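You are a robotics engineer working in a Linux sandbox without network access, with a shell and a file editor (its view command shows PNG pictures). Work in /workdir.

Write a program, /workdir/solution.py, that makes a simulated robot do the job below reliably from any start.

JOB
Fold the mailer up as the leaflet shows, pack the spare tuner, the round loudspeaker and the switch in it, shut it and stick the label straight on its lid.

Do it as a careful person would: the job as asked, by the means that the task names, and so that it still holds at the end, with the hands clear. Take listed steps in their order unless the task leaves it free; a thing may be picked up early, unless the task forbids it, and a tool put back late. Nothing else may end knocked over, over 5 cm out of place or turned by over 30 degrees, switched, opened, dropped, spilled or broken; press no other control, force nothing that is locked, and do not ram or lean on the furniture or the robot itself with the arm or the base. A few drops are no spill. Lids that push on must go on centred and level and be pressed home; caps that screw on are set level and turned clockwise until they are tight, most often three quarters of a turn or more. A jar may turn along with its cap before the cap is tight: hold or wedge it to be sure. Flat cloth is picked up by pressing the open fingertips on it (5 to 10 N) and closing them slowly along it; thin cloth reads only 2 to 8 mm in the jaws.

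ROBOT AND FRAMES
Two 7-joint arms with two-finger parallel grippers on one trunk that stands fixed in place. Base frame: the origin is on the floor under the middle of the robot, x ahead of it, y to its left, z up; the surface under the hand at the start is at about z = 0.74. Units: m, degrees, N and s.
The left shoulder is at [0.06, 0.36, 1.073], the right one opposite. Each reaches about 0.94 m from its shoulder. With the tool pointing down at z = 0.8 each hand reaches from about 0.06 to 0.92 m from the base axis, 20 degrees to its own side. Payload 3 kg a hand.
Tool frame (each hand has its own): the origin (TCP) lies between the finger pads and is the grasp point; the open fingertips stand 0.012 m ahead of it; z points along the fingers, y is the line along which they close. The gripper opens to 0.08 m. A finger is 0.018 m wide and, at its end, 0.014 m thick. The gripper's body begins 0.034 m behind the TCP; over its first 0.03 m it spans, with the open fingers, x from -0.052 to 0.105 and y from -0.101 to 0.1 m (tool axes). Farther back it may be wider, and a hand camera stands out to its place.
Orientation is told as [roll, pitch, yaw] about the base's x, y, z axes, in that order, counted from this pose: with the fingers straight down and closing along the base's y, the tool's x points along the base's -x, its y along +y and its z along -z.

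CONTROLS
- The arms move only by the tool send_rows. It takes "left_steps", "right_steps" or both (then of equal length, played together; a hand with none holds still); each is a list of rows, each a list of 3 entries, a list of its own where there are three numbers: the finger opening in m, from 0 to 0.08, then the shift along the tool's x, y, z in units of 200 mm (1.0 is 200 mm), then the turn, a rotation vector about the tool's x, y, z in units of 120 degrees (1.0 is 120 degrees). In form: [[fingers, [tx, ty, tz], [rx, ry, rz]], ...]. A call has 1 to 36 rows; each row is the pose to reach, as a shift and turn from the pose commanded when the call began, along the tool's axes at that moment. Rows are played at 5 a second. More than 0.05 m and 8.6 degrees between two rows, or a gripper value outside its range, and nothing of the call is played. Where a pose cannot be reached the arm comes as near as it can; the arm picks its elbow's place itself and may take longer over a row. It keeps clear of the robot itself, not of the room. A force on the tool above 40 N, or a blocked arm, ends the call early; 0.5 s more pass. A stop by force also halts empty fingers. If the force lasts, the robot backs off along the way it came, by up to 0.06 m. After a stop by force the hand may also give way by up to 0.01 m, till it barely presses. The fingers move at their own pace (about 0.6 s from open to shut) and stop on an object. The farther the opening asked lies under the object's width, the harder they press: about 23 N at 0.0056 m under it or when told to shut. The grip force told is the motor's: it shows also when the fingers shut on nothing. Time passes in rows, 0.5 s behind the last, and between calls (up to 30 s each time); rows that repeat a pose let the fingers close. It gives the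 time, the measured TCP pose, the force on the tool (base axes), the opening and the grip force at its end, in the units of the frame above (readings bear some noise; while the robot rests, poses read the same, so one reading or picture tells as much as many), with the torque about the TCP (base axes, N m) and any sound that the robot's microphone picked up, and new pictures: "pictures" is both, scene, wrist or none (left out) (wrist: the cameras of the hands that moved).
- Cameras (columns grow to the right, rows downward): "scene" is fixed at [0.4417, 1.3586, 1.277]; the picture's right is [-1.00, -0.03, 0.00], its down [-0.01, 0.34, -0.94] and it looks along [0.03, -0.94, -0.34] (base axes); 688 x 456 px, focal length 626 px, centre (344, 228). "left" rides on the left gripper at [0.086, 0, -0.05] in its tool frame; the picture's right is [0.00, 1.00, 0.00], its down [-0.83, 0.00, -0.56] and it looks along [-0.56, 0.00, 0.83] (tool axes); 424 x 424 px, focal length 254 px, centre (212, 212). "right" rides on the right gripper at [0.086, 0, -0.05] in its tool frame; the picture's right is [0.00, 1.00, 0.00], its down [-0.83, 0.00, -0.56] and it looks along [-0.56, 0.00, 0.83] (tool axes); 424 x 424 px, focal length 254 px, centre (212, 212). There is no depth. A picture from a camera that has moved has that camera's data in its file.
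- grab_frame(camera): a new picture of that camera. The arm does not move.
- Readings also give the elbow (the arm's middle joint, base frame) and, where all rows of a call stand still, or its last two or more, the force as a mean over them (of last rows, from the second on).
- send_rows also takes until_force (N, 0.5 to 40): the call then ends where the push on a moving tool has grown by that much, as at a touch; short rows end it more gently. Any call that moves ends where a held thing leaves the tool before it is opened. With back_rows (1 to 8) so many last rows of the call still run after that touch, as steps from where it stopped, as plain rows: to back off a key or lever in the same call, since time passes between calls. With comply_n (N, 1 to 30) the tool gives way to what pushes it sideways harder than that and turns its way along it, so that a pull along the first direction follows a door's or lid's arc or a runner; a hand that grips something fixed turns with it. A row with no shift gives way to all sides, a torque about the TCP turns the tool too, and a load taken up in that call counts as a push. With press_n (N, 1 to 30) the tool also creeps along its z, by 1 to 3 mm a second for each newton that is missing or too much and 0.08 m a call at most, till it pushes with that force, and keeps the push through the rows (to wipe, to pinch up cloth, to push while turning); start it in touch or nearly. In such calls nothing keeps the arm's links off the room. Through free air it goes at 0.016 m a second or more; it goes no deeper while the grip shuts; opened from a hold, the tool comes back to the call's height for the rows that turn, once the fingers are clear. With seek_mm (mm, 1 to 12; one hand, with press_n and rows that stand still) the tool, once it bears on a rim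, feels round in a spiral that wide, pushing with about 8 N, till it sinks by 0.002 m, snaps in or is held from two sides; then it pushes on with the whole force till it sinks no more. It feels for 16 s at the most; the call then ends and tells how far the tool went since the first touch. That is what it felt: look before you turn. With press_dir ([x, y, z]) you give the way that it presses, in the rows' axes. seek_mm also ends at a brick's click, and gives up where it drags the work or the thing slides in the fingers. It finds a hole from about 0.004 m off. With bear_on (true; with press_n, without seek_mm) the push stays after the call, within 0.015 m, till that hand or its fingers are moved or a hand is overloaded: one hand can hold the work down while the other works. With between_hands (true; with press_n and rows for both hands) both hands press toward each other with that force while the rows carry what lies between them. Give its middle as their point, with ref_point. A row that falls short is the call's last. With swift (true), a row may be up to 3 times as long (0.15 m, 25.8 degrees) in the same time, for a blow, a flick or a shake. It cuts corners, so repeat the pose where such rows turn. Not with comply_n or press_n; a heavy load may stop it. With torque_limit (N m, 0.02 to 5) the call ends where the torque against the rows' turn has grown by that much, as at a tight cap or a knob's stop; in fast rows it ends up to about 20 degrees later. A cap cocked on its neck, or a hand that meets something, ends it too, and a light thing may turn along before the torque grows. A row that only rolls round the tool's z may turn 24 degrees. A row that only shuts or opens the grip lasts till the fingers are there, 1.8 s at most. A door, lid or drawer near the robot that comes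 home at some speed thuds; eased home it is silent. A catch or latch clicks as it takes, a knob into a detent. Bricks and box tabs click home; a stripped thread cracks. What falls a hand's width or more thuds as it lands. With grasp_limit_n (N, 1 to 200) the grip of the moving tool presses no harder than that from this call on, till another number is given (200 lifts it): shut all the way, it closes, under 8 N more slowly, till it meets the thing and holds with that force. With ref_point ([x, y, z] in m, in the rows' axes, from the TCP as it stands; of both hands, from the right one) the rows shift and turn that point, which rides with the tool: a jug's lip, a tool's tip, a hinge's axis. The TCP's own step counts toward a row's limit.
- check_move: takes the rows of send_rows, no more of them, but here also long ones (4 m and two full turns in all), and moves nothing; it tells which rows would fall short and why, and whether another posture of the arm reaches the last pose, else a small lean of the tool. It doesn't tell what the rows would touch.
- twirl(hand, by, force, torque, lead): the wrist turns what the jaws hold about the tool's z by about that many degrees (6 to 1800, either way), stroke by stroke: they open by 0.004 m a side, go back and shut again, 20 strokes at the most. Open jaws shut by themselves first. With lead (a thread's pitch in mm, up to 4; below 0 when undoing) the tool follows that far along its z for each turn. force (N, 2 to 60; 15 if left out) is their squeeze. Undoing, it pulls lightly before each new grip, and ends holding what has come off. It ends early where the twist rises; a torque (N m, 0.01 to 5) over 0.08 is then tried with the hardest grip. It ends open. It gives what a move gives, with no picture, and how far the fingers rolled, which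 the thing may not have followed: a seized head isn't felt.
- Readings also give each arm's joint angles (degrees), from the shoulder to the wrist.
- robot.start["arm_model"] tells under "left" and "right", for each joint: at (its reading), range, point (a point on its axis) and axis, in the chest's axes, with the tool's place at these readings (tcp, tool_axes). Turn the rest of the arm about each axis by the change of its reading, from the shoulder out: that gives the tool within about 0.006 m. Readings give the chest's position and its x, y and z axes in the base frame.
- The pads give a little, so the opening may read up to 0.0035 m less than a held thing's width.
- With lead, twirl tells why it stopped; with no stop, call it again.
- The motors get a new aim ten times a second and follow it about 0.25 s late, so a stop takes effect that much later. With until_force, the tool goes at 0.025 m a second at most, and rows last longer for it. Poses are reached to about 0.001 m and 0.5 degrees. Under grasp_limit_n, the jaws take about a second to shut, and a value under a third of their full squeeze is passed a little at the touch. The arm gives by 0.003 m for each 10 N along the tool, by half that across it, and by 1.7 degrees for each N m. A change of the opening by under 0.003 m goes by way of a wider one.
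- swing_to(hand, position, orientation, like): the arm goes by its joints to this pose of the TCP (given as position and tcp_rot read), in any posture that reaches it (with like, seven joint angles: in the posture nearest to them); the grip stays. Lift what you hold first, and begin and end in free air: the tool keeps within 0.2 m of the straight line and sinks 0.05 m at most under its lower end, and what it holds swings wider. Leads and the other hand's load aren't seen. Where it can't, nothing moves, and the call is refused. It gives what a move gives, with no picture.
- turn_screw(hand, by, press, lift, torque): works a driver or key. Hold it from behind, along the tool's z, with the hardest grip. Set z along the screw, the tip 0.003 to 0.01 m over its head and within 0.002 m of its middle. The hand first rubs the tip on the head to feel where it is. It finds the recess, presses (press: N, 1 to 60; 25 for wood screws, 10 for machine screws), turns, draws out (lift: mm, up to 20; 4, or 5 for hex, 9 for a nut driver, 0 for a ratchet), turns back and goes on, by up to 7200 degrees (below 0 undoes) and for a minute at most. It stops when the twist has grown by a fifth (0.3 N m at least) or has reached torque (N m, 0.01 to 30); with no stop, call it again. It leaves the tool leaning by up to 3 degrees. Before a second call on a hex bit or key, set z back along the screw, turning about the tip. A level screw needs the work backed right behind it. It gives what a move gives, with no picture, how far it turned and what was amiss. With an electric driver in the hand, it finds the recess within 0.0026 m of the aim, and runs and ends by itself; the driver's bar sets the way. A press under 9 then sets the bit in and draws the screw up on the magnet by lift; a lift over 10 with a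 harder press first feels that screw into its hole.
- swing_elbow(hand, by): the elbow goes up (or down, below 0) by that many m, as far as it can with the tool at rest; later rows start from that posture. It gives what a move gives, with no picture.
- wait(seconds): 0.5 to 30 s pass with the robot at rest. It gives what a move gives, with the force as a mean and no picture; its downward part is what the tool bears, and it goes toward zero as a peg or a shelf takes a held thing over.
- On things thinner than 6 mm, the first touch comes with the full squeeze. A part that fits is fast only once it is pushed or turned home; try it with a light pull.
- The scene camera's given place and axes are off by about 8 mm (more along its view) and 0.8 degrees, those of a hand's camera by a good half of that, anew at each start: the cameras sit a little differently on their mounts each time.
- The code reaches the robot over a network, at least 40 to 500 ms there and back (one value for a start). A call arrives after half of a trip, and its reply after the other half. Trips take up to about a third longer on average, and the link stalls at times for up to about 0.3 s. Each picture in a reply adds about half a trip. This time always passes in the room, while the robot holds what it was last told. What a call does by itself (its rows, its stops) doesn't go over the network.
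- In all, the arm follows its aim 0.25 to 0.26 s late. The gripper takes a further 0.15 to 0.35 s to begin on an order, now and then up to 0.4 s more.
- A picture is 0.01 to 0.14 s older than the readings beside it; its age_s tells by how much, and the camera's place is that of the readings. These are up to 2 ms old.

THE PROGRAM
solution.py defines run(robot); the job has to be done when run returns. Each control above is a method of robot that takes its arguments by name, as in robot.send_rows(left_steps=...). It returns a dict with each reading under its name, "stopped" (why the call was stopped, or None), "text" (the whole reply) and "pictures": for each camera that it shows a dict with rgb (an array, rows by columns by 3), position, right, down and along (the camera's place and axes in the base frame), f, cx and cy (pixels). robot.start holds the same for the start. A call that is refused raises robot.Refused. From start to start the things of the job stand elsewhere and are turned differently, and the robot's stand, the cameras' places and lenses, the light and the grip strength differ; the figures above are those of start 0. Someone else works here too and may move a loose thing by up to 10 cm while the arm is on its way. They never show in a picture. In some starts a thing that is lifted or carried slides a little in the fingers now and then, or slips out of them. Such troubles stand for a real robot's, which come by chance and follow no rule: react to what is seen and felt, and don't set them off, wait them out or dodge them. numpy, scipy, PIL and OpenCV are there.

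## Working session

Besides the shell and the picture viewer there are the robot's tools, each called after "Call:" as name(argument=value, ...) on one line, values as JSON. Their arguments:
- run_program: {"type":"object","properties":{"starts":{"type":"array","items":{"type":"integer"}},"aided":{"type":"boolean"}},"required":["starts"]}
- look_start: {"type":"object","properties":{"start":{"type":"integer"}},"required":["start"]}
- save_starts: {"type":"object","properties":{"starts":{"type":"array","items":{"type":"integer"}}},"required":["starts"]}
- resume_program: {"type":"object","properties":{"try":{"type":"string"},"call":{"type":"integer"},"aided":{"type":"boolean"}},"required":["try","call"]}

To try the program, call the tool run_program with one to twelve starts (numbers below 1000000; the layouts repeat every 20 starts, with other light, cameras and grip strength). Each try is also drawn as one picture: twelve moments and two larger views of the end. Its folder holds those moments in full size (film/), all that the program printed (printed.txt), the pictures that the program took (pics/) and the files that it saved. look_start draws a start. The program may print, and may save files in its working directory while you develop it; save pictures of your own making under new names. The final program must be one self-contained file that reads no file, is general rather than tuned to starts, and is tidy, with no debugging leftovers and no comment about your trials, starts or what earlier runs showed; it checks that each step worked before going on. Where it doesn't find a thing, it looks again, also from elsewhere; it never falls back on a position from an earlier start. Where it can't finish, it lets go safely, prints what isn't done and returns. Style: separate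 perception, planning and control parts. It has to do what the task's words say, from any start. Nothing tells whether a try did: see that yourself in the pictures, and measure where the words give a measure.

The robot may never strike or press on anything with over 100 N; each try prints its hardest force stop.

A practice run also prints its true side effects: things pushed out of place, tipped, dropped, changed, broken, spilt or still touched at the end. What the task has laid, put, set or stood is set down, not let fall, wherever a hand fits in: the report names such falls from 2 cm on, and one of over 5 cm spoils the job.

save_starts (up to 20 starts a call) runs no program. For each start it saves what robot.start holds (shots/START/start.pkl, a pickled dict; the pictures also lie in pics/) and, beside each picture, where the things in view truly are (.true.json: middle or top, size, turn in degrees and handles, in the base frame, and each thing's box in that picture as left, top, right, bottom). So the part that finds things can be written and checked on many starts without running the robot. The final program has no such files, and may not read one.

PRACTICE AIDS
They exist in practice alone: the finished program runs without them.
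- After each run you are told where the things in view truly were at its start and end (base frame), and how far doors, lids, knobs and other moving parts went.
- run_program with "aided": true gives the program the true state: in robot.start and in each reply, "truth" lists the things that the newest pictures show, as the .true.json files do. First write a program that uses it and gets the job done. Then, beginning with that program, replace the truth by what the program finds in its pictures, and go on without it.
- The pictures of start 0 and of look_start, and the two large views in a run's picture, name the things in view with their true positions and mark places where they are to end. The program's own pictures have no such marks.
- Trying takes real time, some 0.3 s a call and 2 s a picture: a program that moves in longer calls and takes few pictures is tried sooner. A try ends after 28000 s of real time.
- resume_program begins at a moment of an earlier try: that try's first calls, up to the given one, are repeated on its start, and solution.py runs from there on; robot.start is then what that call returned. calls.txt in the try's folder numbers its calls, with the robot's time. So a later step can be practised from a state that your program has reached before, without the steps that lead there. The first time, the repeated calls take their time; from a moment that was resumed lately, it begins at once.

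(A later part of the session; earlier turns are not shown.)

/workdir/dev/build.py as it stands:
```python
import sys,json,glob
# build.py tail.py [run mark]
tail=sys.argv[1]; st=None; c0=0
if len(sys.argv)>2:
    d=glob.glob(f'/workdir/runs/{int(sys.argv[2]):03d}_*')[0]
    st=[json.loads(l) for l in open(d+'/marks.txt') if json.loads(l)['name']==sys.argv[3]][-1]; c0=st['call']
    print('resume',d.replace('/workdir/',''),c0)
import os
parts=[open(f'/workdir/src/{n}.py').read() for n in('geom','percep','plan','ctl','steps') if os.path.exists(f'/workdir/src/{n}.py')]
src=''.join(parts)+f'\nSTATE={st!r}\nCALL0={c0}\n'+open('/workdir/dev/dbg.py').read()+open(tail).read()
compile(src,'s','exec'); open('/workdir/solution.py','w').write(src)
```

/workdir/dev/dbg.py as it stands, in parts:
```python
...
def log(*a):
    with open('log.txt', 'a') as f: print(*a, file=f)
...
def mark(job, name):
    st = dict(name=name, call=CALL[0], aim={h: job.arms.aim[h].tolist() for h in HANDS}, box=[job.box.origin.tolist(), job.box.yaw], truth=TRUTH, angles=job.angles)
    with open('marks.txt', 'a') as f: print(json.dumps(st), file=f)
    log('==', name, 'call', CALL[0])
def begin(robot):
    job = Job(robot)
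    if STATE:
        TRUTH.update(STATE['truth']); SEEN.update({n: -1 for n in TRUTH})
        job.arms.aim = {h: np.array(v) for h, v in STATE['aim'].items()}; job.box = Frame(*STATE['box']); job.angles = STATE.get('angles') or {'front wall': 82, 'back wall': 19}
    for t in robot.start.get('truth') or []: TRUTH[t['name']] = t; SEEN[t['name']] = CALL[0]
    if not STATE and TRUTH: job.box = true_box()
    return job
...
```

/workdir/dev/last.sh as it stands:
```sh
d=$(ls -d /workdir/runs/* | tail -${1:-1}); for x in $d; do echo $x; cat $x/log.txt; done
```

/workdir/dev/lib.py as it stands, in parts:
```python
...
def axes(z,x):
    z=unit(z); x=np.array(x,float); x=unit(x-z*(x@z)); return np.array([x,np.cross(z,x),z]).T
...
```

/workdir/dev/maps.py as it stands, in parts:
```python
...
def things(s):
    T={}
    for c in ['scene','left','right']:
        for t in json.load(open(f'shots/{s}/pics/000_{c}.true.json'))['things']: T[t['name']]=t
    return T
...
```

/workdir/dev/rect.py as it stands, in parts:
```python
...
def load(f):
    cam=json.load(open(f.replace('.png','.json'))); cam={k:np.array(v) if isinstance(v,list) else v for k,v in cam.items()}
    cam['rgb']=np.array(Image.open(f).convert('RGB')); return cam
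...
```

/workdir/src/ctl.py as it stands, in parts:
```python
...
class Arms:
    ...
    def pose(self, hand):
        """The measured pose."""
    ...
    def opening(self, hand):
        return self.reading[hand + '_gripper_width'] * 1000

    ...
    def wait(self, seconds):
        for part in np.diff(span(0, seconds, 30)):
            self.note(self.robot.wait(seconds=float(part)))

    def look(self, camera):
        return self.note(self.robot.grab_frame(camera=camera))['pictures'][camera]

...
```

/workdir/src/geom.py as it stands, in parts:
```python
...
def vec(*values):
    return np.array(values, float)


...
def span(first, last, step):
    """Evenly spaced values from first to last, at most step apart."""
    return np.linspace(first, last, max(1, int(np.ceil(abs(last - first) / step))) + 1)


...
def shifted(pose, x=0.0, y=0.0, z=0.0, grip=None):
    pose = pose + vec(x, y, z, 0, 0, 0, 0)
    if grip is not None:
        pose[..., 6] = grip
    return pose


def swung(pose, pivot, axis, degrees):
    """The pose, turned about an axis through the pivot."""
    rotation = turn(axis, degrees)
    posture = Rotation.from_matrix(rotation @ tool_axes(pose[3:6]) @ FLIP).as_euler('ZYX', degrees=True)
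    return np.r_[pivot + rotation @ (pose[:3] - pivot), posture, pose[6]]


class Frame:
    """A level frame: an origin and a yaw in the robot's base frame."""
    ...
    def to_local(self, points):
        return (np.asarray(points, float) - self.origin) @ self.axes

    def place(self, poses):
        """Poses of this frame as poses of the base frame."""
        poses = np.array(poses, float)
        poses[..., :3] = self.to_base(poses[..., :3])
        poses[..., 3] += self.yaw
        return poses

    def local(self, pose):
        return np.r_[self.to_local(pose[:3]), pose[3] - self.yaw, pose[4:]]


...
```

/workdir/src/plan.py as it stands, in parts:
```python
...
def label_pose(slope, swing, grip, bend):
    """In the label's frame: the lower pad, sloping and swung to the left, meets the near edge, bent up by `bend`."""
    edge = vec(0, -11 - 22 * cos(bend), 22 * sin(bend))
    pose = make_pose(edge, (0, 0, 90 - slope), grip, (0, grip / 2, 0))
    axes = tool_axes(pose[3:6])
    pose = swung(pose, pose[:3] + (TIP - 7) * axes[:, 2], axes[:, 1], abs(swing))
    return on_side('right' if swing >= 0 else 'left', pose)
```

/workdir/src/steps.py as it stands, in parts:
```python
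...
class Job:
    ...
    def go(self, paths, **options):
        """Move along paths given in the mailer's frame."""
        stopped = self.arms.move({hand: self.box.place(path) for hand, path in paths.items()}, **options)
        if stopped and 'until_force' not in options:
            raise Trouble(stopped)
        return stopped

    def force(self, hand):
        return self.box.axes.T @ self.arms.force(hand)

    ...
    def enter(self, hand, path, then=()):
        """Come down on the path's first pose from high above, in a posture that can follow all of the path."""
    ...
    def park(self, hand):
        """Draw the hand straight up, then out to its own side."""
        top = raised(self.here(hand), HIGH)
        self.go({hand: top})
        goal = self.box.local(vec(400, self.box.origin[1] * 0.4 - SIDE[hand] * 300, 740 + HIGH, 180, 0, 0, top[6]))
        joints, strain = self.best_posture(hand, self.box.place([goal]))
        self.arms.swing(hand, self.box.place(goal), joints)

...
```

Call:
run_program(starts=[11], aided=true)

```text
start 11: the program ran to its end; ended at 130 s after 41 calls; force stops 0; side effects: pc label is still touched; picture: runs/053_start11/film.png
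truly, at the start (base frame, m): mailer middle [0.476, 0.173, 0.741], turned -80.0 degrees; spare tuner middle [0.786, 0.52, 0.753], turned 16.0 degrees; mailer inside top [0.48, 0.174, 0.743], turned -80.0 degrees; round loudspeaker middle [0.71, 0.493, 0.757], turned -74.0 degrees; switch middle [0.634, 0.469, 0.755], turned -74.0 degrees; label middle [0.557, -0.14, 0.815], turned -122.0 degrees; mailer right wall top middle [0.503, 0.023, 0.741], turned to 0.0 degrees (shut 90.0, open 0.0); mailer right outer wall middle [0.498, 0.054, 0.741], turned to -0.0 degrees (shut 90.0, open 0.0); mailer right inner wall middle [0.508, -0.006, 0.741], turned to 0.0 degrees (shut 90.0, open 0.0); mailer right back ear middle [0.575, 0.075, 0.741], turned to 0.0 degrees (shut 90.0, open 0.0); mailer left inner wall middle [0.444, 0.352, 0.741], turned to 0.0 degrees (shut 90.0, open 0.0); mailer left wall top middle [0.45, 0.322, 0.741], turned to 0.0 degrees (shut 90.0, open 0.0); mailer right front ear middle [0.418, 0.047, 0.741], turned to -0.0 degrees (shut 90.0, open 0.0); mailer right lid wing middle [0.653, 0.101, 0.741], turned to 0.0 degrees (shut 90.0, open 0.0); mailer left outer wall middle [0.455, 0.292, 0.741], turned to -0.0 degrees (shut 90.0, open 0.0); label feeder middle [0.599, -0.167, 0.777], turned -122.0 degrees
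truly, at the end (base frame, m): mailer middle [0.476, 0.173, 0.741], turned -80.0 degrees; spare tuner middle [0.786, 0.52, 0.753], turned 16.0 degrees; mailer inside top [0.48, 0.174, 0.743], turned -80.0 degrees; round loudspeaker middle [0.71, 0.493, 0.757], turned -74.0 degrees; switch middle [0.634, 0.469, 0.755], turned -74.0 degrees; label middle [0.557, -0.14, 0.824], turned -122.0 degrees; label feeder middle [0.598, -0.166, 0.777], turned -122.0 degrees; mailer right inner wall middle [0.508, -0.006, 0.741], turned to 0.0 degrees (shut 90.0, open 0.0); mailer right wall top middle [0.503, 0.023, 0.741], turned to 0.0 degrees (shut 90.0, open 0.0); mailer right outer wall middle [0.498, 0.054, 0.741], turned to -0.0 degrees (shut 90.0, open 0.0); mailer right back ear middle [0.575, 0.075, 0.741], turned to 0.0 degrees (shut 90.0, open 0.0); mailer right front ear middle [0.418, 0.047, 0.741], turned to -0.0 degrees (shut 90.0, open 0.0); mailer right lid wing middle [0.653, 0.101, 0.741], turned to 0.0 degrees (shut 90.0, open 0.0); mailer left front ear middle [0.378, 0.27, 0.741], turned to -0.0 degrees (shut 90.0, open 0.0); mailer left wall top middle [0.45, 0.322, 0.741], turned to 0.0 degrees (shut 90.0, open 0.0); mailer left outer wall middle [0.455, 0.292, 0.741], turned to -0.0 degrees (shut 90.0, open 0.0)
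truly, parts that move: mailer right wall top turns from 90 (shut) to 0 (open) degrees: 0 at the start, 0 to 0 on the way, 0 at the end; mailer right outer wall turns from 90 (shut) to 0 (open) degrees: -0 at the start, -0 to -0 on the way, -0 at the end; mailer right inner wall turns from 90 (shut) to 0 (open) degrees: 0 at the start, 0 to 0 on the way, 0 at the end; mailer right back ear turns from 90 (shut) to 0 (open) degrees: 0 at the start, 0 to 0 on the way, 0 at the end; mailer left inner wall turns from 90 (shut) to 0 (open) degrees: 0 at the start, 0 to 0 on the way, 0 at the end; mailer left wall top turns from 90 (shut) to 0 (open) degrees: 0 at the start, 0 to 0 on the way, 0 at the end; mailer right front ear turns from 90 (shut) to 0 (open) degrees: -0 at the start, -0 to -0 on the way, -0 at the end; mailer right lid wing turns from 90 (shut) to 0 (open) degrees: 0 at the start, 0 to 0 on the way, 0 at the end
```

```bash
cd /workdir; sh dev/last.sh | cut -c1-250; tail -12 runs/052*/calls.txt | cut -c1-200
```

```text
/workdir/runs/053_start11
   posture right [ 12.  -3.  30. 138. -75.  57.  37.] strain 0.2 [0.  0.  0.  0.  0.  0.1 0.1 0. ]
11 15.7 lifted [ -0.7 -26.4  13.3] F [-0.3 -0.3  0.6] g15.6 label [0. 0. 4.] -122.0 0 [0.815, 0.823] feeder 0
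14 18.8 shut [ -0.  -28.4  11.2] F [ 0.1 -1.6 -0.2] g0.2 label [0. 0. 6.] -122.0 0 [0.815, 0.827] feeder 0
== shut call 14
16 20.3 2 [  0.2 -27.9  12.2] F [-1.7 -2.3 -3.6] g0.2 label [0.8 0.5 7. ] -122.0 0 [0.816, 0.828] feeder 0
17 21.9 waited [  0.3 -27.7  12.5] F [-1.  -2.5 -3.5] g0.2
18 23.5 waited [  0.4 -27.8  12.6] F [-0.6 -2.6 -3.5] g0.2
19 26.1 waited [  0.6 -27.7  12.7] F [-0.2 -2.9 -3.3] g0.2
20 30.6 waited [  0.4 -28.   12.7] F [ 0.1 -2.9 -3.3] g0.2
21 39.2 waited [  0.5 -28.   12.7] F [ 0.2 -3.1 -3.3] g0.2
23 55.8 waited [  0.4 -28.   12.7] F [ 0.4 -3.1 -3.3] g0.2 label [0.3 1.4 7. ] -122.0 1 [0.816, 0.828] feeder 1
25 57.2 4 [  0.7 -27.6  13.9] F [-3.1 -0.2 -9.9] g0.2 label [0.3 1.4 8. ] -122.0 1 [0.817, 0.829] feeder 1
26 58.9 waited [  0.9 -27.5  14.4] F [-1.2 -0.  -9.9] g0.2
27 60.4 waited [  0.7 -27.7  14.6] F [  0.5   1.1 -10.7] g0.2
28 63.0 waited [  0.7 -28.1  14.8] F [ -0.2   0.1 -10. ] g0.2
29 67.6 waited [  0.6 -28.5  14.8] F [ 0.3 -1.1 -9.2] g0.2
30 76.1 waited [  0.7 -28.7  15. ] F [-0.1 -2.2 -8.6] g0.2
32 92.7 waited [  0.6 -28.9  15.2] F [ 0.1 -2.6 -8.2] g0.2 label [-0.5  0.8  9. ] -122.0 1 [0.817, 0.83] feeder 1
34 94.4 8 [  1.2 -28.6  16.4] F [ -1.4   2.8 -11.7] g0.0 label [ 0.3  1.4 10. ] -122.0 2 [0.818, 0.832] feeder 2
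35 96.0 waited [  1.2 -29.1  16.3] F [ -0.5   2.8 -11.7] g0.4
36 97.6 waited [  1.2 -29.2  16.3] F [  0.5   2.2 -11.4] g0.4
37 100.2 waited [  1.  -29.3  16.4] F [  0.4   2.2 -11.3] g0.4
38 104.8 waited [  0.9 -29.4  16.5] F [  0.    1.7 -11. ] g0.4
39 113.3 waited [  0.1 -29.1  19.7] F [ -0.1   0.8 -10.3] g0.4
41 130.1 waited [  0.9 -30.9  19. ] F [-0.1  0.   0. ] g0.4 label [0. 0. 9.] -122.0 11 [0.815, 0.833] feeder 0
== end call 41
34 41.8 s send_rows
35 41.9 s grab_frame
36 43.3 s send_rows
37 43.3 s grab_frame
38 44.9 s send_rows
39 45.0 s grab_frame
40 75.6 s wait
41 75.7 s grab_frame
42 106.2 s wait
43 106.3 s grab_frame
44 136.9 s wait
45 137.0 s grab_frame
```

```bash
cd /workdir; cat dev/maps.py | head -12; python - <<'E'
import sys; sys.path.insert(0,'dev')
import json,glob
for s in range(20):
    T={}
    for f in glob.glob(f'shots/{s}/pics/*.true.json'):
        for t in json.load(open(f)): T[t['name']]=t
    print(s,T['label']['centre'][:2],T['label']['yaw'],'mailer',T['mailer']['centre'][:2],T['mailer']['yaw'],'leaflet',T.get('mailer leaflet',{}).get('centre'),T.get('mailer leaflet',{}).get('yaw'),'board',T.get('order board',{}).get('centre'),T.get('order board',{}).get('yaw'), [k for k in T if not k.startswith('mailer') and k not in('label','label feeder','order board','switch','spare tuner','round loudspeaker')])
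E
```

```text
import json,pickle,numpy as np,cv2
def things(s):
    T={}
    for c in ['scene','left','right']:
        for t in json.load(open(f'shots/{s}/pics/000_{c}.true.json'))['things']: T[t['name']]=t
    return T
half=[(0,-108),(90,-106),(114,-104.5),(138,-89),(138,-55),(207,-48),(207,48),(138,55),(138,89),(114,104.5),(82,108),(112,131),(126,154),(126,189),(82,205),(77,212),(77,245),(60,260),(0,260)]
OUT=np.array(half+[(-x,y) for x,y in half[::-1]])/1000
if __name__=='__main__':
  ims=[];names=set()
  for s in range(20):
    T=things(s); im=np.full((330,400,3),255,np.uint8); names|={n for n in T if not n.startswith('mailer')}Traceback (most recent call last):
  File "<stdin>", line 6, in <module>
TypeError: string indices must be integers, not 'str'
```

```bash
cd /workdir; python - <<'E'
import sys; sys.path.insert(0,'dev')
from maps import things
for s in range(20):
    T=things(s)
    print(s,T['label']['centre'][:2],T['label']['yaw'],'M',T['mailer']['centre'][:2],T['mailer']['yaw'],'leaf',T.get('mailer leaflet',{}).get('centre',[0,0])[:2],T.get('mailer leaflet',{}).get('yaw'),'board',T.get('order board',{}).get('centre',[0,0])[:2],T.get('order board',{}).get('yaw'), [k for k in T if not k.startswith('mailer') and k not in('label','label feeder','order board','switch','spare tuner','round loudspeaker')])
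E
```

```text
0 [0.452, -0.247] -80.0 M [0.497, 0.007] 40.0 leaf [0, 0] None board [0.517, 0.411] -173.0 []
1 [0.497, -0.402] -76.0 M [0.544, -0.058] 39.0 leaf [0.833, -0.058] -95.0 board [0.578, 0.372] -64.0 []
2 [0.317, -0.341] -92.0 M [0.314, -0.048] -85.0 leaf [0.733, -0.134] -92.0 board [0.481, 0.36] 125.0 []
3 [0.396, -0.409] -117.0 M [0.407, -0.033] -119.0 leaf [0.768, -0.146] -99.0 board [0.429, 0.287] -161.0 []
4 [0.335, -0.245] -109.0 M [0.338, 0.045] -97.0 leaf [0.736, 0.159] -77.0 board [0.406, 0.428] -141.0 []
5 [0.522, -0.422] -99.0 M [0.461, -0.034] -64.0 leaf [0.881, -0.11] -99.0 board [0.675, 0.293] -133.0 []
6 [0.424, -0.388] -81.0 M [0.381, -0.037] -117.0 leaf [0.733, -0.047] -79.0 board [0.344, 0.266] 135.0 []
7 [0.454, -0.414] -114.0 M [0.538, -0.096] 34.0 leaf [0, 0] None board [0.659, 0.311] 76.0 []
8 [0.439, -0.483] -73.0 M [0.352, -0.083] -62.0 leaf [0, 0] None board [0, 0] None []
9 [0.432, -0.363] -104.0 M [0.345, 0.073] -83.0 leaf [0.783, -0.049] -97.0 board [0.402, 0.42] -25.0 []
10 [0.456, -0.449] -75.0 M [0.482, -0.186] -10.0 leaf [0, 0] None board [0.631, 0.26] 8.0 []
11 [0.557, -0.14] -122.0 M [0.476, 0.173] -80.0 leaf [0, 0] None board [0, 0] None []Traceback (most recent call last):
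  File "<stdin>", line 5, in <module>
KeyError: 'label'
```

```bash
cd /workdir; cat > dev/t2.py <<'E'
def run(robot):
    job = begin(robot); A = job.arms; job.wall_y = -600
    V = {-80: (30, 31, (0, -4, 8)), 40: (0, 31, (0, -4, 8)), 39: (0, 31, (0, -7, 0)), -117: (0, 31, (0, -2, 20)), 34: (0, 31, (-6, 0, 2)), -83: (0, 65, (0, -2, 8))}[round(TRUTH['mailer']['yaw'])]
    log(V)
    try:
        A.look('scene'); job.box = Frame((500, 0, 740), -90); job.park('left'); job.park('right'); A.look('right')
        t = TRUTH['label']; L = Frame(vec(*t['centre']) * 1000, t['yaw'])
        loc = lambda p: job.box.local(L.place(p))
        def rep(tag, h='right', look=True):
            if look: A.look(h)
            t = TRUTH['label']; f = TRUTH.get('label feeder', t)
            log(CALL[0], A.reading['clock'], tag, L.local(A.pose(h))[:3], 'F', L.axes.T @ A.force(h), 'g%.1f' % A.opening(h), *(('label', L.to_local(vec(*t['centre']) * 1000), t['yaw'], t.get('tilt'), t['foot_top_z'], 'feeder', f.get('tilt')) if look else ()))
        P = lambda bend, g=16: label_pose(31, 0, g, bend)
        job.enter('right', [loc(shifted(P(0), y=-20)), loc(P(0)), loc(shifted(P(30), z=60))])
        job.go({'right': [loc(shifted(P(b), y=2 - b / 15)) for b in (0, 10, 16)]}, speed=8, rest=2)
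        p = shifted(P(16), y=1, z=-1)
        for g in (8, 0):
            job.go({'right': loc(shifted(p, grip=g))}, rest=3)
        p = shifted(p, grip=0)
        if V[1] > 31:
            path = [swung(p, vec(0, -11, 0), (1, 0, 0), 31 - b) for b in span(31, V[1], 5)]; p = path[-1]
            job.go({'right': [loc(q) for q in path]}, speed=20, spin=20, rest=2)
        if V[0]: A.wait(V[0])
        mark(job, 'shut')
        job.go({'right': loc(shifted(p, *V[2]))}, speed=10, rest=2); rep('pull')
        S = []
        for k in range(40):
            A.wait(2); S.append(round(float(np.linalg.norm(A.force('right')))))
            if S[-1] < 1.5: break
        log(S); rep('after')
    except Trouble as e:
        log('TROUBLE', e)
E
python dev/build.py dev/t2.py
```

```text
(no output)
```

Call:
run_program(starts=[11,0,1,6,7,9], aided=true)

```text
start 11: the program ran to its end; ended at 80 s after 27 calls; force stops 0; side effects: pc label is still touched; picture: runs/054_start11/film.png
truly, at the start (base frame, m): mailer middle [0.476, 0.173, 0.741], turned -80.0 degrees; spare tuner middle [0.786, 0.52, 0.753], turned 16.0 degrees; mailer inside top [0.48, 0.174, 0.743], turned -80.0 degrees; round loudspeaker middle [0.71, 0.493, 0.757], turned -74.0 degrees; switch middle [0.634, 0.469, 0.755], turned -74.0 degrees; label middle [0.557, -0.14, 0.815], turned -122.0 degrees; mailer right wall top middle [0.503, 0.023, 0.741], turned to 0.0 degrees (shut 90.0, open 0.0); mailer right outer wall middle [0.498, 0.054, 0.741], turned to -0.0 degrees (shut 90.0, open 0.0); mailer right inner wall middle [0.508, -0.006, 0.741], turned to 0.0 degrees (shut 90.0, open 0.0); mailer right back ear middle [0.575, 0.075, 0.741], turned to 0.0 degrees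 (shut 90.0, open 0.0); mailer left inner wall middle [0.444, 0.352, 0.741], turned to 0.0 degrees (shut 90.0, open 0.0); mailer left wall top middle [0.45, 0.322, 0.741], turned to 0.0 degrees (shut 90.0, open 0.0); mailer right front ear middle [0.418, 0.047, 0.741], turned to -0.0 degrees (shut 90.0, open 0.0); mailer right lid wing middle [0.653, 0.101, 0.741], turned to 0.0 degrees (shut 90.0, open 0.0); mailer left outer wall middle [0.455, 0.292, 0.741], turned to -0.0 degrees (shut 90.0, open 0.0); label feeder middle [0.599, -0.167, 0.777], turned -122.0 degrees
truly, at the end (base frame, m): mailer middle [0.476, 0.173, 0.741], turned -80.0 degrees; spare tuner middle [0.786, 0.52, 0.753], turned 16.0 degrees; mailer inside top [0.48, 0.174, 0.743], turned -80.0 degrees; round loudspeaker middle [0.71, 0.493, 0.757], turned -74.0 degrees; switch middle [0.634, 0.469, 0.755], turned -74.0 degrees; label middle [0.557, -0.14, 0.825], turned -122.0 degrees; label feeder middle [0.596, -0.165, 0.777], turned -122.0 degrees; mailer right inner wall middle [0.508, -0.006, 0.741], turned to 0.0 degrees (shut 90.0, open 0.0); mailer right wall top middle [0.503, 0.023, 0.741], turned to 0.0 degrees (shut 90.0, open 0.0); mailer right outer wall middle [0.498, 0.054, 0.741], turned to -0.0 degrees (shut 90.0, open 0.0); mailer right back ear middle [0.575, 0.075, 0.741], turned to 0.0 degrees (shut 90.0, open 0.0); mailer right front ear middle [0.418, 0.047, 0.741], turned to -0.0 degrees (shut 90.0, open 0.0); mailer right lid wing middle [0.653, 0.101, 0.741], turned to 0.0 degrees (shut 90.0, open 0.0); mailer left front ear middle [0.378, 0.27, 0.741], turned to -0.0 degrees (shut 90.0, open 0.0); mailer left wall top middle [0.45, 0.322, 0.741], turned to 0.0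 degrees (shut 90.0, open 0.0); mailer left outer wall middle [0.455, 0.292, 0.741], turned to -0.0 degrees (shut 90.0, open 0.0)
truly, parts that move: mailer right wall top turns from 90 (shut) to 0 (open) degrees: 0 at the start, 0 to 0 on the way, 0 at the end; mailer right outer wall turns from 90 (shut) to 0 (open) degrees: -0 at the start, -0 to -0 on the way, -0 at the end; mailer right inner wall turns from 90 (shut) to 0 (open) degrees: 0 at the start, 0 to 0 on the way, 0 at the end; mailer right back ear turns from 90 (shut) to 0 (open) degrees: 0 at the start, 0 to 0 on the way, 0 at the end; mailer left inner wall turns from 90 (shut) to 0 (open) degrees: 0 at the start, 0 to 0 on the way, 0 at the end; mailer left wall top turns from 90 (shut) to 0 (open) degrees: 0 at the start, 0 to 0 on the way, 0 at the end; mailer right front ear turns from 90 (shut) to 0 (open) degrees: -0 at the start, -0 to -0 on the way, -0 at the end; mailer right lid wing turns from 90 (shut) to 0 (open) degrees: 0 at the start, 0 to 0 on the way, 0 at the end

start 0: the program ran to its end; ended at 12 s after 9 calls; force stops 0; side effects: none; picture: runs/054_start0/film.png
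truly, at the start (base frame, m): mailer middle [0.497, 0.007, 0.741], turned 40.0 degrees; spare tuner middle [0.531, 0.332, 0.753], turned -83.0 degrees; mailer inside top [0.495, 0.01, 0.743], turned 40.0 degrees; round loudspeaker middle [0.517, 0.411, 0.757], turned -173.0 degrees; switch middle [0.507, 0.491, 0.755], turned -173.0 degrees; label middle [0.452, -0.247, 0.815], turned -80.0 degrees; order board middle [0.517, 0.411, 0.743], turned -173.0 degrees; mailer left outer wall middle [0.405, -0.071, 0.741], turned to -0.0 degrees (shut 90.0, open 0.0); mailer left wall top middle [0.382, -0.091, 0.741], turned to 0.0 degrees (shut 90.0, open 0.0); mailer left back ear middle [0.359, -0.006, 0.741], turned to 0.0 degrees (shut 90.0, open 0.0); mailer left inner wall middle [0.359, -0.111, 0.741], turned to 0.0 degrees (shut 90.0, open 0.0); mailer left front ear middle [0.463, -0.127, 0.741], turned to -0.0 degrees (shut 90.0, open 0.0); mailer right lid wing middle [0.47, 0.196, 0.741], turned to 0.0 degrees (shut 90.0, open 0.0); mailer back wall middle [0.445, 0.069, 0.741], turned to -0.0 degrees (shut 90.0, open 0.0); mailer front wall middle [0.55, -0.054, 0.741], turned to 0.0 degrees (shut 90.0, open 0.0); mailer left lid wing middle [0.315, 0.064, 0.741], turned to 0.0 degrees (shut 90.0, open 0.0)
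truly, at the end (base frame, m): mailer middle [0.497, 0.007, 0.741], turned 40.0 degrees; spare tuner middle [0.531, 0.332, 0.753], turned -83.0 degrees; mailer inside top [0.495, 0.01, 0.743], turned 40.0 degrees; round loudspeaker middle [0.517, 0.411, 0.757], turned -173.0 degrees; switch middle [0.507, 0.491, 0.755], turned -173.0 degrees; label middle [0.452, -0.247, 0.815], turned -80.0 degrees; label feeder middle [0.502, -0.238, 0.777], turned -80.0 degrees; mailer left front ear middle [0.463, -0.127, 0.741], turned to -0.0 degrees (shut 90.0, open 0.0); mailer left inner wall middle [0.359, -0.111, 0.741], turned to 0.0 degrees (shut 90.0, open 0.0); mailer left wall top middle [0.382, -0.091, 0.741], turned to 0.0 degrees (shut 90.0, open 0.0); mailer left outer wall middle [0.405, -0.071, 0.741], turned to -0.0 degrees (shut 90.0, open 0.0); mailer front wall middle [0.55, -0.054, 0.741], turned to 0.0 degrees (shut 90.0, open 0.0); mailer left back ear middle [0.359, -0.006, 0.741], turned to 0.0 degrees (shut 90.0, open 0.0); mailer right lid wing middle [0.47, 0.196, 0.741], turned to 0.0 degrees (shut 90.0, open 0.0); mailer tuck flap middle [0.344, 0.187, 0.741], turned to -0.0 degrees (shut 90.0, open 0.0); order board middle [0.517, 0.411, 0.743], turned -173.0 degrees
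truly, parts that move: mailer left outer wall turns from 90 (shut) to 0 (open) degrees: -0 at the start, -0 to -0 on the way, -0 at the end; mailer left wall top turns from 90 (shut) to 0 (open) degrees: 0 at the start, 0 to 0 on the way, 0 at the end; mailer left back ear turns from 90 (shut) to 0 (open) degrees: 0 at the start, 0 to 0 on the way, 0 at the end; mailer left inner wall turns from 90 (shut) to 0 (open) degrees: 0 at the start, 0 to 0 on the way, 0 at the end; mailer left front ear turns from 90 (shut) to 0 (open) degrees: -0 at the start, -0 to -0 on the way, -0 at the end; mailer right lid wing turns from 90 (shut) to 0 (open) degrees: 0 at the start, 0 to 0 on the way, 0 at the end; mailer back wall turns from 90 (shut) to 0 (open) degrees: -0 at the start, -0 to -0 on the way, -0 at the end; mailer front wall turns from 90 (shut) to 0 (open) degrees: 0 at the start, 0 to 0 on the way, 0 at the end

start 1: the program ran to its end; ended at 121 s after 52 calls; force stops 0; side effects: pc label is still touched; picture: runs/054_start1/film.png
truly, at the start (base frame, m): mailer middle [0.544, -0.058, 0.741], turned 39.0 degrees; spare tuner middle [0.648, 0.411, 0.753], turned 26.0 degrees; mailer inside top [0.542, -0.055, 0.743], turned 39.0 degrees; round loudspeaker middle [0.578, 0.372, 0.757], turned -64.0 degrees; switch middle [0.507, 0.337, 0.755], turned -64.0 degrees; label middle [0.497, -0.402, 0.815], turned -76.0 degrees; mailer front wall middle [0.595, -0.121, 0.741], turned to 0.0 degrees (shut 90.0, open 0.0); mailer left front ear middle [0.506, -0.191, 0.741], turned to -0.0 degrees (shut 90.0, open 0.0); mailer left outer wall middle [0.45, -0.134, 0.741], turned to -0.0 degrees (shut 90.0, open 0.0); mailer right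 front ear middle [0.682, -0.049, 0.741], turned to -0.0 degrees (shut 90.0, open 0.0); mailer left wall top middle [0.426, -0.153, 0.741], turned to 0.0 degrees (shut 90.0, open 0.0); mailer leaflet middle [0.833, -0.058, 0.873], turned -95.0 degrees; order board middle [0.578, 0.372, 0.743], turned -64.0 degrees; mailer left inner wall middle [0.402, -0.172, 0.741], turned to 0.0 degrees (shut 90.0, open 0.0); mailer right outer wall middle [0.639, 0.018, 0.741], turned to -0.0 degrees (shut 90.0, open 0.0); mailer back wall middle [0.493, 0.005, 0.741], turned to -0.0 degrees (shut 90.0, open 0.0)
truly, at the end (base frame, m): mailer middle [0.544, -0.058, 0.741], turned 39.0 degrees; spare tuner middle [0.648, 0.411, 0.753], turned 26.0 degrees; mailer inside top [0.542, -0.055, 0.743], turned 39.0 degrees; round loudspeaker middle [0.578, 0.372, 0.757], turned -64.0 degrees; switch middle [0.507, 0.337, 0.755], turned -64.0 degrees; label middle [0.493, -0.404, 0.821], turned -76.0 degrees; label feeder middle [0.543, -0.391, 0.777], turned -76.0 degrees; mailer left front ear middle [0.506, -0.191, 0.741], turned to -0.0 degrees (shut 90.0, open 0.0); mailer left inner wall middle [0.402, -0.172, 0.741], turned to 0.0 degrees (shut 90.0, open 0.0); mailer left wall top middle [0.426, -0.153, 0.741], turned to 0.0 degrees (shut 90.0, open 0.0); mailer left outer wall middle [0.45, -0.134, 0.741], turned to -0.0 degrees (shut 90.0, open 0.0); mailer front wall middle [0.595, -0.121, 0.741], turned to 0.0 degrees (shut 90.0, open 0.0); mailer tuck flap middle [0.396, 0.126, 0.741], turned to -0.0 degrees (shut 90.0, open 0.0); order board middle [0.578, 0.372, 0.743], turned -64.0 degrees; mailer right lid wing middle [0.523, 0.131, 0.741], turned to 0.0 degrees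 (shut 90.0, open 0.0); mailer left back ear middle [0.406, -0.067, 0.741], turned to 0.0 degrees (shut 90.0, open 0.0)
truly, parts that move: mailer front wall turns from 90 (shut) to 0 (open) degrees: 0 at the start, 0 to 0 on the way, 0 at the end; mailer left front ear turns from 90 (shut) to 0 (open) degrees: -0 at the start, -0 to -0 on the way, -0 at the end; mailer left outer wall turns from 90 (shut) to 0 (open) degrees: -0 at the start, -0 to -0 on the way, -0 at the end; mailer right front ear turns from 90 (shut) to 0 (open) degrees: -0 at the start, -0 to -0 on the way, -0 at the end; mailer left wall top turns from 90 (shut) to 0 (open) degrees: 0 at the start, 0 to 0 on the way, 0 at the end; mailer left inner wall turns from 90 (shut) to 0 (open) degrees: 0 at the start, 0 to 0 on the way, 0 at the end; mailer right outer wall turns from 90 (shut) to 0 (open) degrees: -0 at the start, -0 to -0 on the way, -0 at the end; mailer back wall turns from 90 (shut) to 0 (open) degrees: -0 at the start, -0 to -0 on the way, -0 at the end

start 6: the program ran to its end; ended at 13 s after 9 calls; force stops 0; side effects: none; picture: runs/054_start6/film.png
truly, at the start (base frame, m): mailer middle [0.381, -0.037, 0.741], turned -117.0 degrees; spare tuner middle [0.29, 0.207, 0.753], turned -135.0 degrees; mailer inside top [0.384, -0.039, 0.743], turned -117.0 degrees; round loudspeaker middle [0.344, 0.266, 0.757], turned 135.0 degrees; switch middle [0.4, 0.323, 0.755], turned 135.0 degrees; label middle [0.424, -0.388, 0.815], turned -81.0 degrees; mailer left inner wall middle [0.464, 0.125, 0.741], turned to 0.0 degrees (shut 90.0, open 0.0); mailer leaflet middle [0.733, -0.047, 0.873], turned -79.0 degrees; mailer tuck flap middle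 [0.591, -0.144, 0.741], turned to -0.0 degrees (shut 90.0, open 0.0); order board middle [0.344, 0.266, 0.743], turned 135.0 degrees; mailer left wall top middle [0.45, 0.098, 0.741], turned to 0.0 degrees (shut 90.0, open 0.0); mailer right lid wing middle [0.478, -0.201, 0.741], turned to 0.0 degrees (shut 90.0, open 0.0); mailer lid middle [0.523, -0.11, 0.741], turned to -0.0 degrees (shut 90.0, open 0.0); mailer left outer wall middle [0.436, 0.071, 0.741], turned to -0.0 degrees (shut 90.0, open 0.0); label feeder middle [0.474, -0.38, 0.777], turned -81.0 degrees; mailer left front ear middle [0.361, 0.1, 0.741], turned to -0.0 degrees (shut 90.0, open 0.0)
truly, at the end (base frame, m): mailer middle [0.381, -0.037, 0.741], turned -117.0 degrees; spare tuner middle [0.29, 0.207, 0.753], turned -135.0 degrees; mailer inside top [0.384, -0.039, 0.743], turned -117.0 degrees; round loudspeaker middle [0.344, 0.266, 0.757], turned 135.0 degrees; switch middle [0.4, 0.323, 0.755], turned 135.0 degrees; label middle [0.424, -0.388, 0.815], turned -81.0 degrees; label feeder middle [0.474, -0.38, 0.777], turned -81.0 degrees; order board middle [0.344, 0.266, 0.743], turned 135.0 degrees; mailer right inner wall middle [0.297, -0.199, 0.741], turned to 0.0 degrees (shut 90.0, open 0.0); mailer left inner wall middle [0.464, 0.125, 0.741], turned to 0.0 degrees (shut 90.0, open 0.0); mailer right lid wing middle [0.478, -0.201, 0.741], turned to 0.0 degrees (shut 90.0, open 0.0); mailer right back ear middle [0.4, -0.174, 0.741], turned to 0.0 degrees (shut 90.0, open 0.0); mailer left front ear middle [0.361, 0.1, 0.741], turned to -0.0 degrees (shut 90.0, open 0.0); mailer right wall top middle [0.311, -0.172, 0.741], turned to 0.0 degrees (shut 90.0, open 0.0); mailer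 left wall top middle [0.45, 0.098, 0.741], turned to 0.0 degrees (shut 90.0, open 0.0); mailer right outer wall middle [0.325, -0.144, 0.741], turned to -0.0 degrees (shut 90.0, open 0.0)
truly, parts that move: mailer left inner wall turns from 90 (shut) to 0 (open) degrees: 0 at the start, 0 to 0 on the way, 0 at the end; mailer tuck flap turns from 90 (shut) to 0 (open) degrees: -0 at the start, -0 to -0 on the way, -0 at the end; mailer left wall top turns from 90 (shut) to 0 (open) degrees: 0 at the start, 0 to 0 on the way, 0 at the end; mailer right lid wing turns from 90 (shut) to 0 (open) degrees: 0 at the start, 0 to 0 on the way, 0 at the end; mailer lid turns from 90 (shut) to 0 (open) degrees: -0 at the start, -0 to -0 on the way, -0 at the end; mailer left outer wall turns from 90 (shut) to 0 (open) degrees: -0 at the start, -0 to -0 on the way, -0 at the end; mailer left front ear turns from 90 (shut) to 0 (open) degrees: -0 at the start, -0 to -0 on the way, -0 at the end; mailer right back ear turns from 90 (shut) to 0 (open) degrees: 0 at the start, 0 to 0 on the way, 0 at the end

start 7: the program ran to its end; ended at 131 s after 55 calls; force stops 0; side effects: pc label is still touched; picture: runs/054_start7/film.png
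truly, at the start (base frame, m): mailer middle [0.538, -0.096, 0.741], turned 34.0 degrees; spare tuner middle [0.58, 0.326, 0.753], turned 166.0 degrees; mailer inside top [0.536, -0.093, 0.743], turned 34.0 degrees; round loudspeaker middle [0.659, 0.311, 0.757], turned 76.0 degrees; switch middle [0.737, 0.292, 0.755], turned 76.0 degrees; label middle [0.454, -0.414, 0.815], turned -114.0 degrees; order board middle [0.659, 0.311, 0.743], turned 76.0 degrees; mailer left outer wall middle [0.437, -0.163, 0.741], turned to -0.0 degrees (shut 90.0, open 0.0); mailer left front ear middle [0.488, -0.225, 0.741], turned to -0.0 degrees (shut 90.0, open 0.0); mailer front wall middle [0.583, -0.163, 0.741], turned to 0.0 degrees (shut 90.0, open 0.0); mailer left wall top middle [0.411, -0.18, 0.741], turned to 0.0 degrees (shut 90.0, open 0.0); mailer left back ear middle [0.4, -0.092, 0.741], turned to 0.0 degrees (shut 90.0, open 0.0); mailer back wall middle [0.493, -0.028, 0.741], turned to -0.0 degrees (shut 90.0, open 0.0); mailer left inner wall middle [0.386, -0.197, 0.741], turned to 0.0 degrees (shut 90.0, open 0.0); mailer right lid wing middle [0.534, 0.095, 0.741], turned to 0.0 degrees (shut 90.0, open 0.0); mailer tuck flap middle [0.408, 0.101, 0.741], turned to -0.0 degrees (shut 90.0, open 0.0)
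truly, at the end (base frame, m): mailer middle [0.538, -0.096, 0.741], turned 34.0 degrees; spare tuner middle [0.58, 0.326, 0.753], turned 166.0 degrees; mailer inside top [0.536, -0.093, 0.743], turned 34.0 degrees; round loudspeaker middle [0.659, 0.311, 0.757], turned 76.0 degrees; switch middle [0.737, 0.292, 0.755], turned 76.0 degrees; label middle [0.457, -0.409, 0.823], turned -117.0 degrees; label feeder middle [0.501, -0.431, 0.778], turned -117.0 degrees; mailer left front ear middle [0.488, -0.225, 0.741], turned to -0.0 degrees (shut 90.0, open 0.0); mailer left inner wall middle [0.386, -0.197, 0.741], turned to 0.0 degrees (shut 90.0, open 0.0); mailer left wall top middle [0.411, -0.18, 0.741], turned to 0.0 degrees (shut 90.0, open 0.0); mailer left outer wall middle [0.437, -0.163, 0.741], turned to -0.0 degrees (shut 90.0, open 0.0); mailer front wall middle [0.583, -0.163, 0.741], turned to 0.0 degrees (shut 90.0, open 0.0); mailer left back ear middle [0.4, -0.092, 0.741], turned to 0.0 degrees (shut 90.0, open 0.0); mailer tuck flap middle [0.408, 0.101, 0.741], turned to -0.0 degrees (shut 90.0, open 0.0); mailer right lid wing middle [0.534, 0.095, 0.741], turned to 0.0 degrees (shut 90.0, open 0.0); order board middle [0.659, 0.311, 0.743], turned 76.0 degrees
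truly, parts that move: mailer left outer wall turns from 90 (shut) to 0 (open) degrees: -0 at the start, -0 to -0 on the way, -0 at the end; mailer left front ear turns from 90 (shut) to 0 (open) degrees: -0 at the start, -0 to -0 on the way, -0 at the end; mailer front wall turns from 90 (shut) to 0 (open) degrees: 0 at the start, 0 to 0 on the way, 0 at the end; mailer left wall top turns from 90 (shut) to 0 (open) degrees: 0 at the start, 0 to 0 on the way, 0 at the end; mailer left back ear turns from 90 (shut) to 0 (open) degrees: 0 at the start, 0 to 0 on the way, 0 at the end; mailer back wall turns from 90 (shut) to 0 (open) degrees: -0 at the start, -0 to -0 on the way, -0 at the end; mailer left inner wall turns from 90 (shut) to 0 (open) degrees: 0 at the start, 0 to 0 on the way, 0 at the end; mailer right lid wing turns from 90 (shut) to 0 (open) degrees: 0 at the start, 0 to 0 on the way, 0 at the end

start 9: the program ran to its end; ended at 13 s after 9 calls; force stops 0; side effects: none; picture: runs/054_start9/film.png
truly, at the start (base frame, m): mailer middle [0.345, 0.073, 0.741], turned -83.0 degrees; spare tuner middle [0.432, 0.495, 0.753], turned 65.0 degrees; mailer inside top [0.349, 0.073, 0.743], turned -83.0 degrees; round loudspeaker middle [0.402, 0.42, 0.757], turned -25.0 degrees; switch middle [0.369, 0.347, 0.755], turned -25.0 degrees; label middle [0.432, -0.363, 0.815], turned -104.0 degrees; order board middle [0.402, 0.42, 0.743], turned -25.0 degrees; mailer right lid wing middle [0.517, -0.009, 0.741], turned to 0.0 degrees (shut 90.0, open 0.0); mailer leaflet middle [0.783, -0.049, 0.873], turned -97.0 degrees; mailer right back ear middle [0.438, -0.03, 0.741], turned to 0.0 degrees (shut 90.0, open 0.0);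 mailer lid middle [0.504, 0.092, 0.741], turned to -0.0 degrees (shut 90.0, open 0.0); mailer tuck flap middle [0.579, 0.102, 0.741], turned to -0.0 degrees (shut 90.0, open 0.0); mailer back wall middle [0.426, 0.083, 0.741], turned to -0.0 degrees (shut 90.0, open 0.0); mailer right outer wall middle [0.36, -0.047, 0.741], turned to -0.0 degrees (shut 90.0, open 0.0); mailer right wall top middle [0.363, -0.078, 0.741], turned to 0.0 degrees (shut 90.0, open 0.0); mailer left inner wall middle [0.323, 0.254, 0.741], turned to 0.0 degrees (shut 90.0, open 0.0)
truly, at the end (base frame, m): mailer middle [0.345, 0.073, 0.741], turned -83.0 degrees; spare tuner middle [0.432, 0.495, 0.753], turned 65.0 degrees; mailer inside top [0.349, 0.073, 0.743], turned -83.0 degrees; round loudspeaker middle [0.402, 0.42, 0.757], turned -25.0 degrees; switch middle [0.369, 0.347, 0.755], turned -25.0 degrees; label middle [0.432, -0.363, 0.815], turned -104.0 degrees; label feeder middle [0.481, -0.375, 0.777], turned -104.0 degrees; mailer left inner wall middle [0.323, 0.254, 0.741], turned to 0.0 degrees (shut 90.0, open 0.0); mailer left back ear middle [0.41, 0.195, 0.741], turned to 0.0 degrees (shut 90.0, open 0.0); mailer left wall top middle [0.327, 0.224, 0.741], turned to 0.0 degrees (shut 90.0, open 0.0); order board middle [0.402, 0.42, 0.743], turned -25.0 degrees; mailer left outer wall middle [0.33, 0.193, 0.741], turned to -0.0 degrees (shut 90.0, open 0.0); mailer left lid wing middle [0.493, 0.194, 0.741], turned to 0.0 degrees (shut 90.0, open 0.0); mailer left front ear middle [0.252, 0.176, 0.741], turned to -0.0 degrees (shut 90.0, open 0.0); mailer right inner wall middle [0.367, -0.108, 0.741], turned to 0.0 degrees (shut 90.0, open 0.0); mailer back wall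 middle [0.426, 0.083, 0.741], turned to -0.0 degrees (shut 90.0, open 0.0)
truly, parts that move: mailer right lid wing turns from 90 (shut) to 0 (open) degrees: 0 at the start, 0 to 0 on the way, 0 at the end; mailer right back ear turns from 90 (shut) to 0 (open) degrees: 0 at the start, 0 to 0 on the way, 0 at the end; mailer lid turns from 90 (shut) to 0 (open) degrees: -0 at the start, -0 to -0 on the way, -0 at the end; mailer tuck flap turns from 90 (shut) to 0 (open) degrees: -0 at the start, -0 to -0 on the way, -0 at the end; mailer back wall turns from 90 (shut) to 0 (open) degrees: -0 at the start, -0 to -0 on the way, -0 at the end; mailer right outer wall turns from 90 (shut) to 0 (open) degrees: -0 at the start, -0 to -0 on the way, -0 at the end; mailer right wall top turns from 90 (shut) to 0 (open) degrees: 0 at the start, 0 to 0 on the way, 0 at the end; mailer left inner wall turns from 90 (shut) to 0 (open) degrees: 0 at the start, 0 to 0 on the way, 0 at the end
```

```bash
cd /workdir; sh dev/last.sh 6 | cut -c1-250
```

```text
/workdir/runs/054_start0
(0, 31, (0, -4, 8))
   posture right [  20.  -39.  -10.  168. -149.    9.   55.] strain 18.4 [17.9  0.1  0.   0.2  0.   0.   0.1  0. ]
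  # 9 right hand out of reach, approached as far as the arm can: row 4 (row 4: the arm would meet the robot's body; short by 0.022 m and 0.0 degrees)
TROUBLE right hand out of reach, approached as far as the arm can
/workdir/runs/054_start1
(0, 31, (0, -7, 0))
   posture right [ 25. -37. -33. 161. 135.   5. 110.] strain 1.7 [0.9 0.1 0.  0.5 0.  0.  0.1 0. ]
== shut call 12
14 23.0 pull [ -0.2 -28.7  10.9] F [-1.8 10.  -0.9] g0.3 label [0. 0. 6.] -76.0 0 [0.815, 0.827] feeder 0
[10, 10, 9, 9, 8, 8, 8, 8, 7, 7, 7, 6, 6, 6, 5, 4, 4, 4, 4, 4, 4, 4, 4, 3, 4, 3, 4, 3, 3, 3, 3, 3, 3, 3, 3, 3, 1]
52 121.0 after [  0.9 -34.1  11.8] F [0.1 0.5 0.1] g0.3 label [ 1.  -4.4  6. ] -76.0 0 [0.815, 0.827] feeder 0
/workdir/runs/054_start11
(30, 31, (0, -4, 8))
   posture right [ 12.  -3.  30. 138. -75.  57.  37.] strain 0.2 [0.  0.  0.  0.  0.  0.1 0.1 0. ]
== shut call 13
15 51.6 pull [  0.7 -26.9  15.3] F [ -0.9   6.  -14.2] g0.2 label [ 0.3  1.4 10. ] -122.0 2 [0.818, 0.831] feeder 2
[14, 13, 12, 12, 12, 10, 10, 9, 9, 8, 0]
27 79.8 after [ -0.6 -30.4  19.4] F [-0.1 -0.1 -0.1] g0.1 label [ 0.  0. 10.] -122.0 12 [0.815, 0.834] feeder 0
/workdir/runs/054_start6
(0, 31, (0, -2, 20))
   posture right [ 15. -52. -31. 169. 165.  -2.  77.] strain 11.0 [9.5 0.5 0.  0.7 0.  0.  0.1 0.1]
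  # 9 right hand out of reach, approached as far as the arm can: row 1 (row 1: the arm would meet the robot's body; short by 0.014 m and 0.0 degrees)
TROUBLE right hand out of reach, approached as far as the arm can
/workdir/runs/054_start7
(0, 31, (-6, 0, 2))
   posture right [ -32.  -45.   29.  166. -148.    1.   82.] strain 4.1 [3.6 0.1 0.  0.  0.  0.2 0.1 0. ]
== shut call 12
14 23.1 pull [ -3.8 -28.4  12.7] F [ 5.5 -2.9 -3.4] g0.3 label [-4.1 -0.7  8. ] -116.0 1 [0.816, 0.829] feeder 1
[6, 6, 6, 6, 6, 6, 6, 6, 5, 5, 6, 5, 5, 6, 5, 5, 5, 5, 5, 5, 5, 5, 5, 5, 5, 5, 5, 5, 5, 5, 5, 5, 5, 5, 5, 5, 5, 5, 5, 5]
55 130.5 after [ -5.6 -28.7  13.1] F [ 1.5 -4.3 -2.2] g0.6 label [-5.8  0.7  8. ] -117.0 1 [0.816, 0.829] feeder 1
/workdir/runs/054_start9
(0, 65, (0, -2, 8))
   posture right [ -20.  -50.   27.  169. -158.   -1.   92.] strain 9.1 [8.6 0.2 0.  0.  0.  0.1 0.1 0. ]
  # 9 right hand out of reach, approached as far as the arm can: row 1 (row 1: the arm would meet the robot's body; short by 0.007 m and 0.0 degrees)
TROUBLE right hand out of reach, approached as far as the arm can
```

```bash
cd /workdir; sed -n '/^def run/,$p' runs/046_*/solution.py | head -24; cat > dev/t2.py <<'E'
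def run(robot):
    job = begin(robot); A = job.arms
    try:
        t = TRUTH['label']; L = Frame((*(vec(*t['centre'][:2]) * 1000), 815), t['yaw'])
        loc = lambda p: job.box.local(L.place(p))
        def rep(tag, cams='right', F=L):
            for c in cams.split(): A.look(c)
            t = TRUTH['label']; f = TRUTH.get('label feeder', t); h = 'right'
            log(CALL[0], A.reading['clock'], tag, F.local(A.pose(h))[:3], 'F', F.axes.T @ A.force(h), 'g%.1f' % A.opening(h), 'label', F.to_local(vec(*t['centre']) * 1000), t['yaw'], t.get('tilt'), t['foot_top_z'], 'feeder', f.get('tilt'))
        p = L.local(A.aim['right'])
        job.go({'right': loc(shifted(p, y=-2, z=10))}, speed=10, rest=2); rep('pull')
        S = []
        for k in range(60):
            A.wait(2); S.append(round(float(np.linalg.norm(A.force('right')))))
            if S[-1] < 1.5: break
        log(S); rep('after')
        mark(job, 'free')
        for z in (16, 24, 36, 60):
            job.go({'right': loc(shifted(p, y=-2, z=z))}, speed=15, rest=2); rep(z)
        A.wait(10); rep('later', 'right scene')
        mark(job, 'up')
    except Trouble as e:
        log('TROUBLE', e)
E
python dev/build.py dev/t2.py 46 shut
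```

```text
def run(robot):
    job = begin(robot); A = job.arms
    job.angles.update({'lid': 90, 'tuck flap': 90, 'back wall': 90})
    try:
        t = TRUTH['label']; L = Frame(vec(*t['centre']) * 1000, t['yaw'])
        loc = lambda p: job.box.local(L.place(p))
        def rep(tag, pics='right'):
            for p in pics.split(): A.look(p)
            t = TRUTH['label']; log(CALL[0], tag, L.local(A.pose('right'))[:3], 'F', L.axes.T @ A.force('right'), 'g%.1f' % A.opening('right'), 'label', L.to_local(vec(*t['centre']) * 1000), t['yaw'], t.get('tilt'), t['foot_top_z'])
        P = lambda bend, g=16: label_pose(36, 32, g, bend)
        job.go({'right': [shifted(job.here('right'), y=-14), loc(shifted(P(0), y=-16))]}, speed=30, rest=2)
        mark(job, 'before')
        job.go({'right': loc(shifted(P(0), y=-2))}, speed=10, rest=2); rep('near')
        for b in (0, 10, 20):
            job.go({'right': loc(shifted(P(b), y=-0.5 - b / 15))}, speed=6, rest=2); rep(b)
        p = shifted(P(20), y=-2)
        for g in (10, 5, 0):
            job.go({'right': loc(shifted(p, grip=g))}, rest=3); rep(('grip', g))
        mark(job, 'shut')
        for k in (2, 4, 7, 10, 15, 25, 40):
            job.go({'right': loc(shifted(p, y=-0.3 * k, z=k, grip=0))}, speed=10, rest=2)
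            rep(k, 'right scene' if k in (10, 40) else 'right')
            if np.linalg.norm(A.force('right')) > 12: break
        mark(job, 'end')
resume runs/046_start16 422
```

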